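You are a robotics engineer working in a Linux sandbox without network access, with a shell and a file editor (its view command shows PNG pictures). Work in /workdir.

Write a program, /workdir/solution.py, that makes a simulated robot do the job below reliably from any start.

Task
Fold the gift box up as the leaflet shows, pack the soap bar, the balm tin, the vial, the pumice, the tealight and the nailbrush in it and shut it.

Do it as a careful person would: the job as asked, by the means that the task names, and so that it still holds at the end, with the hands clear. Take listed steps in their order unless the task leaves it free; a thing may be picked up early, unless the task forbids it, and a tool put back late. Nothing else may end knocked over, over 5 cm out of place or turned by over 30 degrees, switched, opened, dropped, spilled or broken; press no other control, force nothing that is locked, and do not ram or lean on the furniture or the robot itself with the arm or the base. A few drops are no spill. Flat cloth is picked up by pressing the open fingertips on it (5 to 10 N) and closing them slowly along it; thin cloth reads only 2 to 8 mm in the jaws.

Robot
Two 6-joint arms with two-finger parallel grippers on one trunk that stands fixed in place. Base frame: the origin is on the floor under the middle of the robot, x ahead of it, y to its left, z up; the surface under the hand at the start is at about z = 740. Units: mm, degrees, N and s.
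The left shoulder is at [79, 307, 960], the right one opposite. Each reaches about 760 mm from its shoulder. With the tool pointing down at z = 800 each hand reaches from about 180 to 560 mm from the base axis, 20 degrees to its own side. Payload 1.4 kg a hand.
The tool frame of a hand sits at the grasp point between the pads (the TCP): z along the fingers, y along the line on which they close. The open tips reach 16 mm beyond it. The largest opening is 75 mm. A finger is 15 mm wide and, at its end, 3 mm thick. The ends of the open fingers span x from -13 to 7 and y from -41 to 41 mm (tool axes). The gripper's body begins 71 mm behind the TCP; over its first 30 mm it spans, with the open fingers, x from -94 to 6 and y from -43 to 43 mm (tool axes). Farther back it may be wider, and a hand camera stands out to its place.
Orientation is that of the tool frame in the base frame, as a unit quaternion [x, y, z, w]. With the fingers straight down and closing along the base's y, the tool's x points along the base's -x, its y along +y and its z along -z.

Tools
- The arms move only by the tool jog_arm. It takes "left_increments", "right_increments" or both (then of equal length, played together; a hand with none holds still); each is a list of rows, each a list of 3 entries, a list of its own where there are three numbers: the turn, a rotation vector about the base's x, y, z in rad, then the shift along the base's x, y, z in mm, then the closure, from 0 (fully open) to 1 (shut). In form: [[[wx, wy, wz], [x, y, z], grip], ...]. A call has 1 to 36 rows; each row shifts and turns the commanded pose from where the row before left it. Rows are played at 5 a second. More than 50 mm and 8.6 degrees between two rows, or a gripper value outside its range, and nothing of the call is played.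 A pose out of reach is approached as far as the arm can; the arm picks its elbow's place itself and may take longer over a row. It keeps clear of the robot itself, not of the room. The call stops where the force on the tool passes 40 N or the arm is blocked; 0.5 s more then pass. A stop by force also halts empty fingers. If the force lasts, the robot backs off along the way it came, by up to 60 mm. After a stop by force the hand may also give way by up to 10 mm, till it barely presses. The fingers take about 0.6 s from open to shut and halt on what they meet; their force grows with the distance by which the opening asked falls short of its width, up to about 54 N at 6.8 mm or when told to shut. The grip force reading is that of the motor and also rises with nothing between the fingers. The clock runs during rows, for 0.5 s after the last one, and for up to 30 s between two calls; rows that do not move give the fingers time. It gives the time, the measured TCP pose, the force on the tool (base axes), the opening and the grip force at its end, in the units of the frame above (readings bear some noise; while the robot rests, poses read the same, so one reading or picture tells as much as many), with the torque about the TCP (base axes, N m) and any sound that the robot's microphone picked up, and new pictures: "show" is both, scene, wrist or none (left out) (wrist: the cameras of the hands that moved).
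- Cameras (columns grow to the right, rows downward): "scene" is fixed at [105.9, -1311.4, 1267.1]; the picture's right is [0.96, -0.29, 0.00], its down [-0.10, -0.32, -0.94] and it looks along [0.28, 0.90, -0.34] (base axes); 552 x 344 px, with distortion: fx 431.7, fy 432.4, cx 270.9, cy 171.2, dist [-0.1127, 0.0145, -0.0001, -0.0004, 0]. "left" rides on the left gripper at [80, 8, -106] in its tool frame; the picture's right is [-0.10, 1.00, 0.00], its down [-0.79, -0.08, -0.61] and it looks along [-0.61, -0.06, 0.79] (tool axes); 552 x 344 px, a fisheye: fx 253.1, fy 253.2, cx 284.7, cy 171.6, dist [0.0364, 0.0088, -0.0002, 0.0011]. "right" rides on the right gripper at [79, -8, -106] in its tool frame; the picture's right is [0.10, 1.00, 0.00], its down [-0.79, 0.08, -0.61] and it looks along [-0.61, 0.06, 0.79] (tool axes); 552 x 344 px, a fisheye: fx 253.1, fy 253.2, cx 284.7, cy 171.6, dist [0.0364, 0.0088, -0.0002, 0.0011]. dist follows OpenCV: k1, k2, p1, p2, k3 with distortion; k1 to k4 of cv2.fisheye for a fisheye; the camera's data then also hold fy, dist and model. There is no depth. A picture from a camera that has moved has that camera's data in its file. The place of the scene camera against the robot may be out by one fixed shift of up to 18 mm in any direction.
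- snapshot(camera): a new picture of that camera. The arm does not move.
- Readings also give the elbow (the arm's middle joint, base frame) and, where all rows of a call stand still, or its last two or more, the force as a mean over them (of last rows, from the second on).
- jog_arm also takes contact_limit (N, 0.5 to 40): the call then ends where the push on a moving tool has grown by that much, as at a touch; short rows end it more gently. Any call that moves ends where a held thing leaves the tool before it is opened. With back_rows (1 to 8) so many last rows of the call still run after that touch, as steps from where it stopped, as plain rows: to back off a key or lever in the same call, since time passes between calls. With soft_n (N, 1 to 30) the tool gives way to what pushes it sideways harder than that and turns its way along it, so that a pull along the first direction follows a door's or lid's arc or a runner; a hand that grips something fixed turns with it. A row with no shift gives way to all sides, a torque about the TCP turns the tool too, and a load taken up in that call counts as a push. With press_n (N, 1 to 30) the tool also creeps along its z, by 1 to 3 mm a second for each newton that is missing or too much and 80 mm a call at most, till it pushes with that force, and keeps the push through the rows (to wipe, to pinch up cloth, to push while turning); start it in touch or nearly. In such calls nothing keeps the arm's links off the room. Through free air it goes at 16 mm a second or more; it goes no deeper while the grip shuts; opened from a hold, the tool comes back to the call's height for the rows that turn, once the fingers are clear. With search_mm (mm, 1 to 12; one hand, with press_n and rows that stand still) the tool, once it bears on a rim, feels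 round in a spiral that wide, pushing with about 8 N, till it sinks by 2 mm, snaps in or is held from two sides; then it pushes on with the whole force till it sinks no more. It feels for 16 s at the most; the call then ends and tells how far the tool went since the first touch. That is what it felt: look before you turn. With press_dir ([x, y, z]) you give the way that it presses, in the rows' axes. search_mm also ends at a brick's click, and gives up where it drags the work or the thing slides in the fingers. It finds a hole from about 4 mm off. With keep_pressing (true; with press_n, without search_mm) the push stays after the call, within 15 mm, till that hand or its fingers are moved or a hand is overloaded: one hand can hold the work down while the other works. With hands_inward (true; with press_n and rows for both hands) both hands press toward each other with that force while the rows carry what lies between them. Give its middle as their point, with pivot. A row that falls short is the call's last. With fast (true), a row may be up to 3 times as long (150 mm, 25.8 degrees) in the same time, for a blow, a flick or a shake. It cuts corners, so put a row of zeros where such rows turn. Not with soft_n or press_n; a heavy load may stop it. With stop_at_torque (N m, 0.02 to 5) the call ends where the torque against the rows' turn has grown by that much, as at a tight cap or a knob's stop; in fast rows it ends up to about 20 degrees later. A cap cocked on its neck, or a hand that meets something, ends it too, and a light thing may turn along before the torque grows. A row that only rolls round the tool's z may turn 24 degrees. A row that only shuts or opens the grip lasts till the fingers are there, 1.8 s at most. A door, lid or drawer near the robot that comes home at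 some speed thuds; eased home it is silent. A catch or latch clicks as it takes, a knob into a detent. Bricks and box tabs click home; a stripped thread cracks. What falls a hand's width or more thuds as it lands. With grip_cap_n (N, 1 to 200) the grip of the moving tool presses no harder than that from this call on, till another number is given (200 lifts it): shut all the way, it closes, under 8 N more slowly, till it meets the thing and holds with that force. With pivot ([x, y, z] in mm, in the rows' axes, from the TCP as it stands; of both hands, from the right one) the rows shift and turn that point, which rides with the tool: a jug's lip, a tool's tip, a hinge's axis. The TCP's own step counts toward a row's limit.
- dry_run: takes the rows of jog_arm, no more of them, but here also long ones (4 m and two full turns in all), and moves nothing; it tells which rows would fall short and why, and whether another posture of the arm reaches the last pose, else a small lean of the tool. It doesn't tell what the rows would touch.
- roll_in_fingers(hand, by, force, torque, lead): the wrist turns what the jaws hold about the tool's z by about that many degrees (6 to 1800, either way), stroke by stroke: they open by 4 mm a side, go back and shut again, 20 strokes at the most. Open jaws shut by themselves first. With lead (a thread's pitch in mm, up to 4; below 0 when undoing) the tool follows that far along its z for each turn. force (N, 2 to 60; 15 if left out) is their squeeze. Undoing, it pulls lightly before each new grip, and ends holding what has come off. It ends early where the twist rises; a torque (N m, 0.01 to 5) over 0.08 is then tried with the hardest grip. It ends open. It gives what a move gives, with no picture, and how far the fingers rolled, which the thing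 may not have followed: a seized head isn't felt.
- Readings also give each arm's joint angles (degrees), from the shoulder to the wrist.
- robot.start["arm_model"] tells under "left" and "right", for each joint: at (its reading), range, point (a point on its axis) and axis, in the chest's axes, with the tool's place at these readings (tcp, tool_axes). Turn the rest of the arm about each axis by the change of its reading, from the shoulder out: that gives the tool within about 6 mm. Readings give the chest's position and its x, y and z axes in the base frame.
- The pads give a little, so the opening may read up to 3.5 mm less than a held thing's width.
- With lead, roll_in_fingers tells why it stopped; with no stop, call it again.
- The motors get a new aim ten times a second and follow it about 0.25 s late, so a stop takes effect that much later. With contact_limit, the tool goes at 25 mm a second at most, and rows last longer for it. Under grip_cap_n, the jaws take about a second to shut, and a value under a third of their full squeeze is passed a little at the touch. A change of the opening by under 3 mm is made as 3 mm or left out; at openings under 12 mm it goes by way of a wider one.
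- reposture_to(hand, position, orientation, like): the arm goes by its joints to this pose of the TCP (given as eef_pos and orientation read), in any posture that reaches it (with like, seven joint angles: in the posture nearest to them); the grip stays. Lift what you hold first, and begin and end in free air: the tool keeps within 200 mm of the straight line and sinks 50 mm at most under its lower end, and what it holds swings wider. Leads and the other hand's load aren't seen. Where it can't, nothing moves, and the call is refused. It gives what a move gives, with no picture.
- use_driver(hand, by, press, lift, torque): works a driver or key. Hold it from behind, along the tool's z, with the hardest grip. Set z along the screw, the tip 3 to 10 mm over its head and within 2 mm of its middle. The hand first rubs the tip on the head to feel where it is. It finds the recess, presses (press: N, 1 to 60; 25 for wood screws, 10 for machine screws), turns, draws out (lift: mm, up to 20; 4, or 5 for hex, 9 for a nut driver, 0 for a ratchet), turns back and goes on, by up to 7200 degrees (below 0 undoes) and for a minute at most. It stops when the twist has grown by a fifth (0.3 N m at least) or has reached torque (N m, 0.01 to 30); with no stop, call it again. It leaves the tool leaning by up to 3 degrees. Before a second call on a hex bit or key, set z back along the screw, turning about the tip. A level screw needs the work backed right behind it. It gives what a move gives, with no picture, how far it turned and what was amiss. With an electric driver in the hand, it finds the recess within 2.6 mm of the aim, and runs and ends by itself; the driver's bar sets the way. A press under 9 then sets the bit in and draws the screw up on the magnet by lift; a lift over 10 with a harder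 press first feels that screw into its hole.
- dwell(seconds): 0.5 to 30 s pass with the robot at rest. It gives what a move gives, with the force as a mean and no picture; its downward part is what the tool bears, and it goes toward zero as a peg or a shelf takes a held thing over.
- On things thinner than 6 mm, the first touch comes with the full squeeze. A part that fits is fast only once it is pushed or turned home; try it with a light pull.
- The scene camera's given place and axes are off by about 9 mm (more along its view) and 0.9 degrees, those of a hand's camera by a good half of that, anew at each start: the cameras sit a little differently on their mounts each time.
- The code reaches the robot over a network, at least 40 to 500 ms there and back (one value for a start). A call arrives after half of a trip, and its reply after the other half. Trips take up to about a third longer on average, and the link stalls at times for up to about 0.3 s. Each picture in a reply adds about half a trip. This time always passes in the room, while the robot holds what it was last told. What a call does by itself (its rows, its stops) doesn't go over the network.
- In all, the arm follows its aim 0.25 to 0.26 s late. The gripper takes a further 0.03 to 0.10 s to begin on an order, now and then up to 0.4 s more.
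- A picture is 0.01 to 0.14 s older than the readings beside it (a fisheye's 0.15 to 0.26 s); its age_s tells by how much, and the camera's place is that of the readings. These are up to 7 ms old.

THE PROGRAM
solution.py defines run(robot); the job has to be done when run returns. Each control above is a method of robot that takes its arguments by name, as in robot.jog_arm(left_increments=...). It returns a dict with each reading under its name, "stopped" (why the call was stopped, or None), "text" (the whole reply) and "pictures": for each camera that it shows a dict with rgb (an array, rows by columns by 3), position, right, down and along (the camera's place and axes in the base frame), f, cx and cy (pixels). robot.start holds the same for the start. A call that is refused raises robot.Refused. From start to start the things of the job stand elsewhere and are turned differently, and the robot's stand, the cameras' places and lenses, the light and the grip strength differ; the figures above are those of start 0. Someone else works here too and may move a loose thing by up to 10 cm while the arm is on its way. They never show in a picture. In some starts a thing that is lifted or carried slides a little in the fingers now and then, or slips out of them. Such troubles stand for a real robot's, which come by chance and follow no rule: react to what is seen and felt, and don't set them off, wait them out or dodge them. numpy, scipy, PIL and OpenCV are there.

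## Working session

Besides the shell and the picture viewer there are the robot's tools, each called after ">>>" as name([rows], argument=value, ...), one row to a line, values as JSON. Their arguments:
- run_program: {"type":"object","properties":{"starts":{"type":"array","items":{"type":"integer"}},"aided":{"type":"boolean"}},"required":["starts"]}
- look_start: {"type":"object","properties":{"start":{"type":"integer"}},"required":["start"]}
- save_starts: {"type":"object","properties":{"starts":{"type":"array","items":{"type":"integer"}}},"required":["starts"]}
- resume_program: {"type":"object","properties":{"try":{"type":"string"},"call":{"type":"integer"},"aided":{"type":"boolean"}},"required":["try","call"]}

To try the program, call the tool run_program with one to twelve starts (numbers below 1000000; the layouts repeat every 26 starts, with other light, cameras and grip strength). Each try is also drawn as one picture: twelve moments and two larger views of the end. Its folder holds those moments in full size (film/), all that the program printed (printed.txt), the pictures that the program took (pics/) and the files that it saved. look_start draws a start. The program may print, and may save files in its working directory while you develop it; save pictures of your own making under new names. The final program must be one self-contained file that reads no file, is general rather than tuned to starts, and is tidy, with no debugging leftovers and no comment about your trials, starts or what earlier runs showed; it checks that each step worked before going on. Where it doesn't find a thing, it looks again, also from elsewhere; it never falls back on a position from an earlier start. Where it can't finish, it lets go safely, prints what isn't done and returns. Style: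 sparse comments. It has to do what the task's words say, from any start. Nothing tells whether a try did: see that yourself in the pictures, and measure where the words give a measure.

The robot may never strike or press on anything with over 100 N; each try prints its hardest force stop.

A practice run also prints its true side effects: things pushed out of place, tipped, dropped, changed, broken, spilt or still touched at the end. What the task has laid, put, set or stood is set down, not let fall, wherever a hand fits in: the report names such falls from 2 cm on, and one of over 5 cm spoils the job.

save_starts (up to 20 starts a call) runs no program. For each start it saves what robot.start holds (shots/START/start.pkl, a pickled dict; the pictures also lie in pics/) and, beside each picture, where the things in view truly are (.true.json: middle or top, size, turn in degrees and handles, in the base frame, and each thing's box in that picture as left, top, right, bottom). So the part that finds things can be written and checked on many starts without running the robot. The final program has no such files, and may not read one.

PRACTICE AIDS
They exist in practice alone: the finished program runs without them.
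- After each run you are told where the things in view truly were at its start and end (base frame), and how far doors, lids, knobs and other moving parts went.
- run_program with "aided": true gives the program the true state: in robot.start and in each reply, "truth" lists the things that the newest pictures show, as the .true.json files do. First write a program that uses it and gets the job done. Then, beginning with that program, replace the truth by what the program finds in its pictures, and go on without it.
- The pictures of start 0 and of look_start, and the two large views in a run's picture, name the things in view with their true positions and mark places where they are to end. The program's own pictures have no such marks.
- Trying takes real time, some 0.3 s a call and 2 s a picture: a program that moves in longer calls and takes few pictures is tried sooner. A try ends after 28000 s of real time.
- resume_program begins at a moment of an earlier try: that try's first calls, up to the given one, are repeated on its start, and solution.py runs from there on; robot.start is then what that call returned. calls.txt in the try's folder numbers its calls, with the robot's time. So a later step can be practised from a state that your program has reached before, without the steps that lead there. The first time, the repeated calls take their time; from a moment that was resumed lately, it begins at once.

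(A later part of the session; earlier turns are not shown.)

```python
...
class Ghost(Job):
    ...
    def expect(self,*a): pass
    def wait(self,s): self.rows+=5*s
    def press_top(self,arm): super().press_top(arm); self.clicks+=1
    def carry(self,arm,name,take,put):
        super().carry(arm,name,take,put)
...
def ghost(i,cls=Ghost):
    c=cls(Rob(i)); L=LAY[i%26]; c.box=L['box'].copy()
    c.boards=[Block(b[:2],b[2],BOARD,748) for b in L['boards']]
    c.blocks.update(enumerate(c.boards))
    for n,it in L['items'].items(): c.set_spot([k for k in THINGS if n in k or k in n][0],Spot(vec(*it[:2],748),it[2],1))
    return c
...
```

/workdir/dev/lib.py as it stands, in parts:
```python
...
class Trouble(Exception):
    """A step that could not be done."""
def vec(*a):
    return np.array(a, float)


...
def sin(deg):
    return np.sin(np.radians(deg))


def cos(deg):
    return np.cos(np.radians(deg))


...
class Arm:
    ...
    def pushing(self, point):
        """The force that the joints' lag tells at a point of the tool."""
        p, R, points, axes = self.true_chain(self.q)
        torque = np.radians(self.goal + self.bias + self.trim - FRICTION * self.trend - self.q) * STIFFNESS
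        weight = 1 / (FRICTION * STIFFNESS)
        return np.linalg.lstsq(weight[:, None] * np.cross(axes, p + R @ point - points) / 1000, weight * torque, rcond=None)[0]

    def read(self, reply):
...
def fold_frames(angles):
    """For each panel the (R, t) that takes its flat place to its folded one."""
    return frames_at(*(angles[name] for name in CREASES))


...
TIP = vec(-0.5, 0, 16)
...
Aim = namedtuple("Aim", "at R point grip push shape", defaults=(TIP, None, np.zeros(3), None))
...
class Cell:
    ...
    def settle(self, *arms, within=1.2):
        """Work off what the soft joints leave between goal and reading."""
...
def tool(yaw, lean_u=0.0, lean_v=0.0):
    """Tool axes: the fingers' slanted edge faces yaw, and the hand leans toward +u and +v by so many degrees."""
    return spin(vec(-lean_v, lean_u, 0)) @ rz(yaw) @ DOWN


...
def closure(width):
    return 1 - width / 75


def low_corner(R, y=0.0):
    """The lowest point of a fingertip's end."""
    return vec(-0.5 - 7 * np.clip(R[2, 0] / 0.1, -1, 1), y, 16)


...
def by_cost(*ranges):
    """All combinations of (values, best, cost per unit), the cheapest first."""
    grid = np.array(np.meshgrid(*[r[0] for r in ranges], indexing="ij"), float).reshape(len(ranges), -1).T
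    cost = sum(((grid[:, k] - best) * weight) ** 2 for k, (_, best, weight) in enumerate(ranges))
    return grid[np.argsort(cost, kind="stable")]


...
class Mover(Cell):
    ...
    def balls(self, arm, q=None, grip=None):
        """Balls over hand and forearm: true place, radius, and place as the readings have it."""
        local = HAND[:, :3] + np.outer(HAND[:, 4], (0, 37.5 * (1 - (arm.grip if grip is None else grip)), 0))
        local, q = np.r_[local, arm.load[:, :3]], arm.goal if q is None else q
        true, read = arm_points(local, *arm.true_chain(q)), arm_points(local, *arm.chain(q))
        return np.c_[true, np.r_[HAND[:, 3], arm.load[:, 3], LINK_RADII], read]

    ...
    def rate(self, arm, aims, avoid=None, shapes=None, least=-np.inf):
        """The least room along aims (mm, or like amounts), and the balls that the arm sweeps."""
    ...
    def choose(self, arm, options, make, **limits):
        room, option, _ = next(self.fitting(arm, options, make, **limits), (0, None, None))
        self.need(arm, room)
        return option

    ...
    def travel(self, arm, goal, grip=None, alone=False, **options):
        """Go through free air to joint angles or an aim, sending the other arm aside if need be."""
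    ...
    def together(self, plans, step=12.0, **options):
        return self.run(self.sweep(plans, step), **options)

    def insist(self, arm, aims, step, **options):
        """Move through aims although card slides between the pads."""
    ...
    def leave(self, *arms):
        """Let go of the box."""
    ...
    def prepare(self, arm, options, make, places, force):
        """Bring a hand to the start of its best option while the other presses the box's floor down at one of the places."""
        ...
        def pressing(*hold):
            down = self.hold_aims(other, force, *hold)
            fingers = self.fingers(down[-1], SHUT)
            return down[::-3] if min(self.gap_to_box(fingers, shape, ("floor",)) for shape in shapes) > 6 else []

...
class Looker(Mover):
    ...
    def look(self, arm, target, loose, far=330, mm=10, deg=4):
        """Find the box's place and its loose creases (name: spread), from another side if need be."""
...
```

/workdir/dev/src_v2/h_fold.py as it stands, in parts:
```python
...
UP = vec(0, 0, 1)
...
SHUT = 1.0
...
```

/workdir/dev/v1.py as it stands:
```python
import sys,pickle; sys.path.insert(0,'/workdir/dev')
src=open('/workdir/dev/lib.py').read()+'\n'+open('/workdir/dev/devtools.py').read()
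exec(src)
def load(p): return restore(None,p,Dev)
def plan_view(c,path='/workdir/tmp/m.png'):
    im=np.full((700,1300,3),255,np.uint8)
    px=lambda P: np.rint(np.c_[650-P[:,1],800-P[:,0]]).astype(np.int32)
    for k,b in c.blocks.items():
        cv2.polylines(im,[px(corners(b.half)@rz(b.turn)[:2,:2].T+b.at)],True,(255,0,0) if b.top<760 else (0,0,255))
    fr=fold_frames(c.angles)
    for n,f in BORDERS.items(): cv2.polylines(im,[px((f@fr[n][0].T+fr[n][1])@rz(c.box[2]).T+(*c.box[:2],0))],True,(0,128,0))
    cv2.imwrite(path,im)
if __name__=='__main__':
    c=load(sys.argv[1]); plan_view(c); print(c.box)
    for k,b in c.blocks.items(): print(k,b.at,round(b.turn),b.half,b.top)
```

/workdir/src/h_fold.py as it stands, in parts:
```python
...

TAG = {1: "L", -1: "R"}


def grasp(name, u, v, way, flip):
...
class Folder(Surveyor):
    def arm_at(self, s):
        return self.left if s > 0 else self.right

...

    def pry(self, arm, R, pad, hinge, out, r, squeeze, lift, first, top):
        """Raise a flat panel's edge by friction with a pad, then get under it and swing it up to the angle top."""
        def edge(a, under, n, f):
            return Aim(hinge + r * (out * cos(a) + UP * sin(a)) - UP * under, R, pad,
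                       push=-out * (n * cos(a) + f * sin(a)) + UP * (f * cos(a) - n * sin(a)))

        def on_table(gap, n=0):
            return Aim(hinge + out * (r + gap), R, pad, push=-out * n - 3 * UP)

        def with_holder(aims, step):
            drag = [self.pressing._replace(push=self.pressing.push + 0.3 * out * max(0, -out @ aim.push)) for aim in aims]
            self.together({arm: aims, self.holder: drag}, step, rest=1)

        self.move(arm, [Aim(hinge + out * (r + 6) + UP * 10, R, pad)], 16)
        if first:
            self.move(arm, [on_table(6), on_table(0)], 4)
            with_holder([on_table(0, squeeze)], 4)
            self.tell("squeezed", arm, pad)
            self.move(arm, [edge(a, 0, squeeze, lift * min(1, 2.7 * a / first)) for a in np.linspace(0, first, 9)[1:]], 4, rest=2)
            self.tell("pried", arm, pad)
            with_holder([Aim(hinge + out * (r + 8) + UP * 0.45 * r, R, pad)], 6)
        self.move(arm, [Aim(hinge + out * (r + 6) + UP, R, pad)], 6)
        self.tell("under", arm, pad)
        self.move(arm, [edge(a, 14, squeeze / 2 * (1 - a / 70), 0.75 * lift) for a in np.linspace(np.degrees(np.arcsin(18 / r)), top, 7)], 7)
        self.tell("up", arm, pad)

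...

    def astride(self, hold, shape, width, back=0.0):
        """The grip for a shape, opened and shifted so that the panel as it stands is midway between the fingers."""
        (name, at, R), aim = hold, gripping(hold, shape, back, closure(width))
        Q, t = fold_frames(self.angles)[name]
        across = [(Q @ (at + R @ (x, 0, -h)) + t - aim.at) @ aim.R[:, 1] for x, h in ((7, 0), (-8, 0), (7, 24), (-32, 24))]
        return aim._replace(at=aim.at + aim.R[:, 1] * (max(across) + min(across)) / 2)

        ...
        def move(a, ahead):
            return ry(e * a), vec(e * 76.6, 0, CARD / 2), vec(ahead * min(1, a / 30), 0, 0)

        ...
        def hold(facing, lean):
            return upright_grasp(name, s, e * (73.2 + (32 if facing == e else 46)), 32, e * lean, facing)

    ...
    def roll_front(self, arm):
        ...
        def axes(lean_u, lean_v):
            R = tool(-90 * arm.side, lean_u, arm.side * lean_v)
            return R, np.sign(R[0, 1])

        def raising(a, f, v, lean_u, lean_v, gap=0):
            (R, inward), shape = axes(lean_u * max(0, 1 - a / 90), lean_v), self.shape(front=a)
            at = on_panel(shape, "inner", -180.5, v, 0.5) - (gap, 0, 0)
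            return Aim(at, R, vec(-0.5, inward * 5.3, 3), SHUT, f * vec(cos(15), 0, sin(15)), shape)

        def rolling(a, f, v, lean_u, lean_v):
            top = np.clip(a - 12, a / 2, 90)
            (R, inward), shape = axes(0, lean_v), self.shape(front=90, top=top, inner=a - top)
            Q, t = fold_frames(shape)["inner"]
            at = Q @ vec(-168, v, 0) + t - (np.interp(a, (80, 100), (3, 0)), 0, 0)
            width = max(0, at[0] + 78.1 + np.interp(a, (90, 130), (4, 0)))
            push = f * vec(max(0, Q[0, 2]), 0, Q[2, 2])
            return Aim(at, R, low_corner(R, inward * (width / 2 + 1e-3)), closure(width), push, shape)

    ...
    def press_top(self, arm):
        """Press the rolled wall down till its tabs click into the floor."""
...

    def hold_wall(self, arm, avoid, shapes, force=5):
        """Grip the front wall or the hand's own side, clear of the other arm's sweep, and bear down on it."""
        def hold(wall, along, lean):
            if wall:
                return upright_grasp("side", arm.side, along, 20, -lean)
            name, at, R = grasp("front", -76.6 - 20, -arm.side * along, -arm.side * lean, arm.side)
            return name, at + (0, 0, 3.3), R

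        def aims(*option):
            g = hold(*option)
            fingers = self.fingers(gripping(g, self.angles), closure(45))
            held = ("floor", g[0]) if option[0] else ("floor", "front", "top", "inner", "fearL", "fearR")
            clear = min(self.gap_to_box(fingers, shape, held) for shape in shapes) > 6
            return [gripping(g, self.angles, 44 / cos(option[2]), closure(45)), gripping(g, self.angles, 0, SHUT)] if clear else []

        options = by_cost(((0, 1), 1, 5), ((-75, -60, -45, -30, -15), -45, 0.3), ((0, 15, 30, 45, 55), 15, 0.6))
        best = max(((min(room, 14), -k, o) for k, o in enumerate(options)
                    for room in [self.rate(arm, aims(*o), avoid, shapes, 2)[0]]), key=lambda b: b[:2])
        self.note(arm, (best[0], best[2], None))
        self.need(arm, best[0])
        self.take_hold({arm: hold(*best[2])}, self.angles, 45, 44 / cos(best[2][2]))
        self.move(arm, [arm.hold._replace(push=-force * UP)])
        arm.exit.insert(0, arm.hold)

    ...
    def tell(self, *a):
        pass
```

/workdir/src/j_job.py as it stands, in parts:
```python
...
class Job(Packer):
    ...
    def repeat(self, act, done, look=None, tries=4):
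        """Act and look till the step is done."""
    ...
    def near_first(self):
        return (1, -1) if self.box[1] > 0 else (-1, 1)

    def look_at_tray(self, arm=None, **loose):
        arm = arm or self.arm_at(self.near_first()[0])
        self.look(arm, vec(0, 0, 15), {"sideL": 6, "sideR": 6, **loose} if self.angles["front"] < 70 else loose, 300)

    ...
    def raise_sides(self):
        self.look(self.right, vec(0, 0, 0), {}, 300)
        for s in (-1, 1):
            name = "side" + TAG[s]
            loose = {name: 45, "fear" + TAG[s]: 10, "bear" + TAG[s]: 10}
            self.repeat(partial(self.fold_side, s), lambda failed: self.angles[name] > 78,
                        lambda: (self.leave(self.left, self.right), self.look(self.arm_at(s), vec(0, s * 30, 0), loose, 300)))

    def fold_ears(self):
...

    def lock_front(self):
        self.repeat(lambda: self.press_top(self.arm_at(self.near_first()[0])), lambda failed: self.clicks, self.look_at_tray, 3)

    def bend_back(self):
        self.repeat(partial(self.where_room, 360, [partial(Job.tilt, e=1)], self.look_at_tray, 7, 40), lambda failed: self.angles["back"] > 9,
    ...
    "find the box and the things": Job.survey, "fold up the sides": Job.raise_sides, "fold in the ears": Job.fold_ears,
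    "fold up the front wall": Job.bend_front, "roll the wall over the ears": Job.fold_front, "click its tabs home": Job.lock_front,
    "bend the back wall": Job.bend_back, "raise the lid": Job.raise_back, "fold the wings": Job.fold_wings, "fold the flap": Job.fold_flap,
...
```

View /workdir/tmp/m.png

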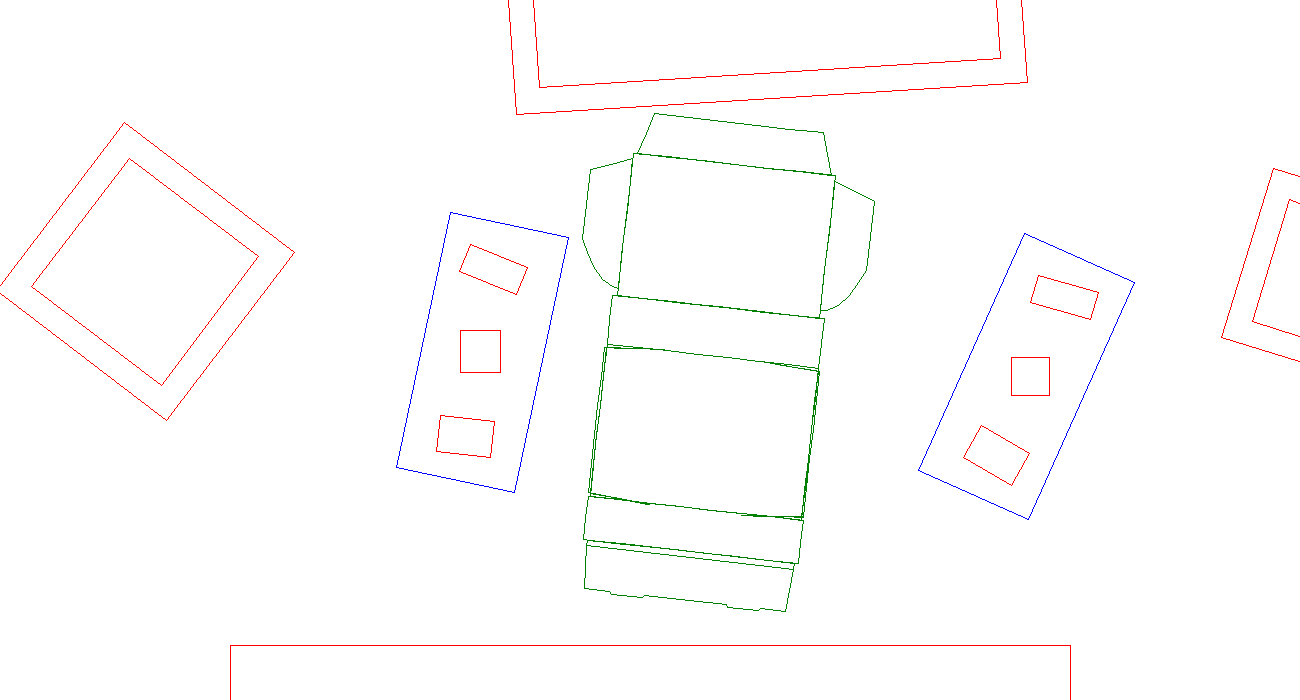

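```bash
cd /workdir; python - <<'E'
import cv2,numpy as np,glob
a=cv2.imread('/workdir/shots/1/pics/000_scene.png'); print(a.shape)
b=cv2.imread('/workdir/shots/5/pics/000_scene.png')
cv2.imwrite('/workdir/tmp/m.png',np.vstack([cv2.resize(x[80:240,180:500],None,fx=3,fy=3,interpolation=cv2.INTER_CUBIC) for x in (a,b)]))
E
```

```text
(344, 552, 3)
```

View /workdir/tmp/m.png

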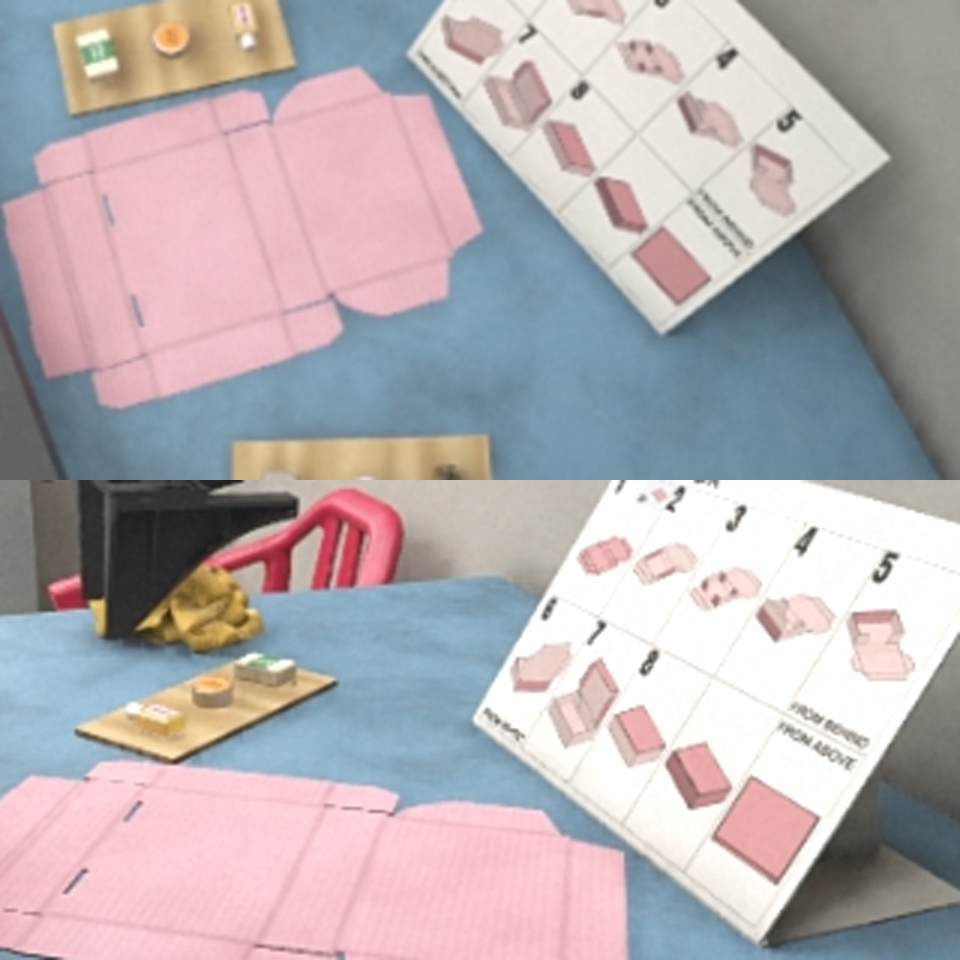

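```bash
cd /workdir; python - <<'E'
s=open('src/h_fold.py').read()
a=s.index('    def pry(self'); b=s.index('    def astride(self')
s=s[:a]+'''    def pry(self, arm, finger):
        """Lift a flat side's edge by friction; whether the pad kept its hold."""
        def braced(aim, step):
            drag = self.pressing._replace(push=self.pressing.push - 0.3 * aim.push * (1, 1, 0))
            self.together({arm: [aim], self.holder: [drag]}, step, rest=1)

        self.move(arm, [finger(SIDE + 6, up=16), finger(SIDE + 6, up=5)], 14, rest=1)
        self.settle(arm)
        self.move(arm, [finger(SIDE + 6, across=-0.5), finger(SIDE, along=1, across=-1), finger(SIDE, along=3, across=-2)], 3)
        braced(finger(SIDE, along=14, across=-2), 4)
        self.tell("squeezed", arm, finger(0).point)
        self.move(arm, [finger(SIDE, a, along=14, across=min(5, a / 3)) for a in np.linspace(0, 38, 9)[1:]], 4, rest=2)
        self.tell("pried", arm, finger(0).point)
        held = np.linalg.norm(arm.pushing(finger(0).point)) > 4
        braced(finger(SIDE + 8, up=24), 6)
        return held

    def fold_side(self, s):
        """Pry a side up a little, get a finger under it and swing it well past upright."""
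        arm, name, out = self.arm_at(s), "side" + TAG[s], vec(0, s, 0)

        def finger(u, lean_u, lean_v, r, a=0, up=0, along=0, across=0):
            R, ray, normal = tool(0, lean_u, s * lean_v), out * cos(a) + UP * sin(a), UP * cos(a) - out * sin(a)
            return Aim(vec(u, s * 106.4, 0.5 + up) + r * ray, R, low_corner(R, s * 25), closure(50), across * normal - along * ray)

        def swing(lean, a, force):
            return finger(u, lean, 12, 38, a, across=force)._replace(shape=self.shape(**{name: a}))

        def flat(u, *leans):
            return [finger(u, *leans, SIDE + 8, up=62), finger(u, *leans, SIDE, along=14)]

        u, = self.choose(arm, by_cost(((0, -20, -40, -55), 0, 1)), lambda u: flat(u, 1, 12), enough=10)
        lean, = self.prepare(arm, by_cost((range(-45, 16, 5), 0, 1)), lambda lean: flat(u, 1, 12) + [swing(lean, 90, 3), swing(lean, 165, 9)],
                             [(u, -s * 28), (u, -s * 45)], 18)
        if self.angles[name] < 20:
            slants = [leans for leans in ((1, 12), (4, 15), (-2, 12), (1, 22), (6, 9), (1, 12)) if self.rate(arm, flat(u, *leans))[0] > 2]
            if not any(self.pry(arm, partial(finger, u, *leans)) for leans in slants):
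                raise Trouble("the finger slips off the side's edge")
        self.move(arm, [finger(u, lean, 12, SIDE + 6, up=h) for h in (14, 1)], 8)
        self.move(arm, [finger(u, lean, 12, SIDE, a, -14, 7 - a / 10, 4.2) for a in np.linspace(21, 70, 7)], 7)
        self.tell("up", arm, swing(lean, 0, 0).point)
        self.move(arm, [swing(lean, a, a / 18) for a in range(75, 166, 15)], 10)
        self.wait(6)
        self.tell("over", arm)
        bent = np.linalg.norm(arm.pushing(swing(lean, 0, 0).point)) > 7
        self.move(arm, [swing(lean, a, f) for a, f in ((145, 2), (120, 0), (95, 0), (75, 0))] + [finger(u, lean, 12, 15, up=68)], 16)
        if bent:
            self.angles.update({name: 90, "fear" + TAG[s]: -18, "bear" + TAG[s]: -18})

'''+s[b:]
s=s.replace('''TAG = {1: "L", -1: "R"}
''','''TAG = {1: "L", -1: "R"}
SIDE = 49.4
''')
a=s.index('        def rolling(a, f'); b=s.index('    def hold_wall(self')
s=s[:a]+'''        def jaws(outer, inner, w, push, v, lean_u, lean_v):
            R, inward = axes(0, lean_v)
            width = max(0, inner - outer)
            return Aim(vec(inner, v, w), R, low_corner(R, inward * (width / 2 + 1e-3)), closure(width), push)

        def rolling(a, f, *option):
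            top = np.clip(a - 12, a / 2, 90)
            shape = self.shape(front=90, top=top, inner=a - top)
            Q, t = fold_frames(shape)["inner"]
            u, _, w = Q @ vec(-166, 0, 0) + t - (np.interp(a, (80, 100), (3, 0)), 0, 0)
            return jaws(np.interp(a, (30, 75), (-82, -89)), u, w, f * vec(max(0, Q[0, 2]), 0, Q[2, 2]), *option)._replace(shape=shape)

        start = self.angles["front"]

        def outline(*option):
            outside = raising(start, 0, *option, gap=8)
            return [outside._replace(at=outside.at + 25 * UP), outside, raising(60, 3, *option),
                    rolling(10, 5, *option), rolling(90, 7, *option), rolling(170, 7, *option)]

        options = by_cost((arm.side * vec(20, 40, 59), 50 * arm.side, 0.2), ((-10, 0, 10, 15), -10, 1), ((0, 12), 0, 1))
        option = self.prepare(arm, options, outline, [(20, -arm.side * 45), (45, -arm.side * 60)], 18)
        self.move(arm, outline(*option)[1:2] + [raising(start, 0, *option)], 8)
        self.move(arm, [raising(a, 3.5 - a / 60, *option) for a in np.linspace(start + 5, 90, 7)], 7, rest=2)
        self.tell("front up", arm)
        self.move(arm, [rolling(a, 4.5, *option) for a in range(15, 106, 15)], 5)
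        self.tell("rolling", arm, rolling(105, 0, *option).point)
        self.insist(arm, [jaws(outer, -35, w, -f * UP, *option) for outer, w, f in ((-87, 32, 7), (-81, 19, 8), (-78.5, 8, 8), (-78.5, 8, 2))], 5, rest=1)
        self.tell(f"rolled w{arm.width:.1f}", arm)
        for inner in (-46, -58):
            self.insist(arm, [jaws(-78.3, inner, 7, -2 * UP, *option)], 3, rest=2)
            self.tell(f"closing w{arm.width:.1f}", arm)
        pinch = jaws(-73.3, -73.3, 7, 0 * UP, *option)
        self.insist(arm, [pinch], 3, rest=3)
        self.tell(f"pinched w{arm.width:.1f}", arm)
        self.expect(arm, 5.5, 12, "the doubled wall")
        self.angles.update(front=90, top=90, inner=90, sideL=90, sideR=90, fearL=90, fearR=90)
        self.lock_front(arm, pinch._replace(point=pinch.point * (1, 0, 1)))

    def lock_front(self, arm, pinch):
        """While one hand pinches the rolled wall, the other presses it down till its tabs click into the floor."""
        other, clicks = self.other(arm), self.clicks

        def aims(v, yaw, lean):
            R, at = tool(other.side * yaw, 0, other.side * lean), vec(-71.5, other.side * v, 52)
            return [Aim(at + 40 * UP, R, TIP, SHUT), Aim(at + 7 * UP, R), Aim(at, R, push=-3 * UP), Aim(at, R, push=-20 * UP)]

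        options = by_cost(((40, 60, 80), 60, 0.3), ((-50, -25, 0, 25, 50), 0, 0.4), ((5, 15, 25, 35), 10, 0.8))
        down = aims(*self.choose(other, options, aims, enough=10, avoid=self.balls(arm, grip=closure(20))))
        self.travel(other, down[0], alone=True)
        self.move(other, down[1:2], 10, rest=1)
        self.settle(other)
        self.move(other, down[2:], 4, rest=1)
        self.tell("pressed", other)
        for grip, cap in ((SHUT, 7), (closure(16), 7), (SHUT, 25), (SHUT, 7), (closure(16), 7), (SHUT, 200), (SHUT, 7)):
            if self.robot and self.clicks > clicks and cap > 7:
                break
            self.insist(arm, [pinch._replace(grip=grip)], 3, rest=5, grip_cap_n=cap)
            self.tell(f"eased w{arm.width:.1f}", other)
        self.move(arm, [pinch._replace(grip=closure(36))], rest=2, grip_cap_n=200)
        self.tell("open", other)
        self.move(other, down[2::-1], 8)
        if self.robot and self.clicks == clicks:
            raise Trouble("the front wall's tabs do not click")
        self.move(arm, [pinch._replace(at=pinch.at + 60 * UP, grip=None)], 14)

'''+s[b:]
open('src/h_fold.py','w').write(s)
def sub(p,a,b,n=1):
    s=open(p).read(); assert s.count(a)>=1,(p,a); open(p,'w').write(s.replace(a,b))
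sub('src/j_job.py','''            name = "side" + TAG[s]
            loose = {name: 45, "fear" + TAG[s]: 10, "bear" + TAG[s]: 10}
            self.repeat(partial(self.fold_side, s), lambda failed: self.angles[name] > 78,
                        lambda: (self.leave(self.left, self.right), self.look(self.arm_at(s), vec(0, s * 30, 0), loose, 300)))
''','''            self.repeat(partial(self.fold_side, s), lambda failed: self.angles["side" + TAG[s]] > 78, partial(self.look_at_side, s))
''')
sub('src/j_job.py','''    def look_at_tray(self''','''    def look_at_side(self, s):
        side, front, back = (name + TAG[s] for name in ("side", "fear", "bear"))
        self.leave(self.left, self.right)
        self.look(self.arm_at(s), vec(0, s * 30, 0), {side: 6 if self.angles[side] > 78 else 45, front: 10, back: 10}, 300)

    def look_at_tray(self''')
sub('src/j_job.py','''    def lock_front(self):
        self.repeat(lambda: self.press_top(self.arm_at(self.near_first()[0])), lambda failed: self.clicks, self.look_at_tray, 3)

''','')
sub('src/j_job.py',''' "click its tabs home": Job.lock_front,''','')
sub('dev/ghost.py','''    def press_top(self,arm): super().press_top(arm); self.clicks+=1
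''','''    def lock_front(self,arm,pinch):
        r=self.robot; c=self.clicks
        try: super().lock_front(arm,pinch)
        except Trouble as e:
            if 'click' not in str(e): raise
            self.move(arm,[pinch._replace(at=pinch.at+60*UP,grip=None)],14)
''')
E
cat >> dev/v1.py <<'E'
E
for s in 1 5 9 13; do OMP_NUM_THREADS=1 python dev/v1.py runs/054_start$s/00.state | grep " 785" ; echo; done; python - <<'E'
import json,glob
for i in range(26):
    for f in glob.glob(f'/workdir/shots/{i}/pics/*scene*.true.json'):
        d=json.load(open(f)); T=d if isinstance(d,list) else d.get('things',d)
        print(i,[(t['name'][:6],t['centre'][:2]) for t in T if 'shirt' in t['name'] or 'muslin' in t['name']],end='; ')
E
```

```text
2 [529.  505.3] 53 [106.6 105.5] 785.0
4 [ 528.2 -660.2] 73 [66.1 88.6] 785.0
6 [ 848.4 -112. ] 4 [146.5 256.1] 785.0

2 [520.3 557.8] 49 [112.  106.5] 785.0
4 [ 511.3 -606.8] 76 [64.1 85.5] 785.0
6 [834. -80.] 90 [232. 142.] 785.0

2 [533.1 448.4] 51 [103.9 105.7] 785.0
4 [ 504. -702.] 90 [62. 72.] 785.0
6 [ 846. -154.] 90 [290. 150.] 785.0

2 [632. 618.] 45 [129.9 104.4] 785.0
4 [ 618.8 -572.4] 63 [ 62.1 105.1] 785.0
6 [920.9  38. ] 14 [127.7 227.8] 785.0

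0 [('yellow', [542.0, 431.0])]; 1 [('yellow', [492.0, 481.0]), ('muslin', [504.0, -653.0])]; 2 [('muslin', [505.0, -603.0])]; 3 [('muslin', [505.0, -503.0]), ('yellow', [492.0, 631.0])]; 4 []; 5 [('yellow', [492.0, 531.0])]; 6 [('muslin', [555.0, -503.0]), ('yellow', [542.0, 631.0])]; 7 []; 8 [('muslin', [504.0, -653.0])]; 9 []; 10 []; 11 [('muslin', [555.0, -653.0])]; 12 []; 13 [('yellow', [592.0, 581.0]), ('muslin', [605.0, -553.0])]; 14 [('yellow', [542.0, 581.0]), ('muslin', [555.0, -553.0])]; 15 [('yellow', [492.0, 531.0])]; 16 [('muslin', [505.0, -603.0]), ('yellow', [492.0, 531.0])]; 17 []; 18 []; 19 [('muslin', [505.0, -553.0])]; 20 []; 21 []; 22 []; 23 [('muslin', [505.0, -503.0])]; 24 [('yellow', [492.0, 431.0]), ('muslin', [504.0, -703.0])]; 25 []; 
```

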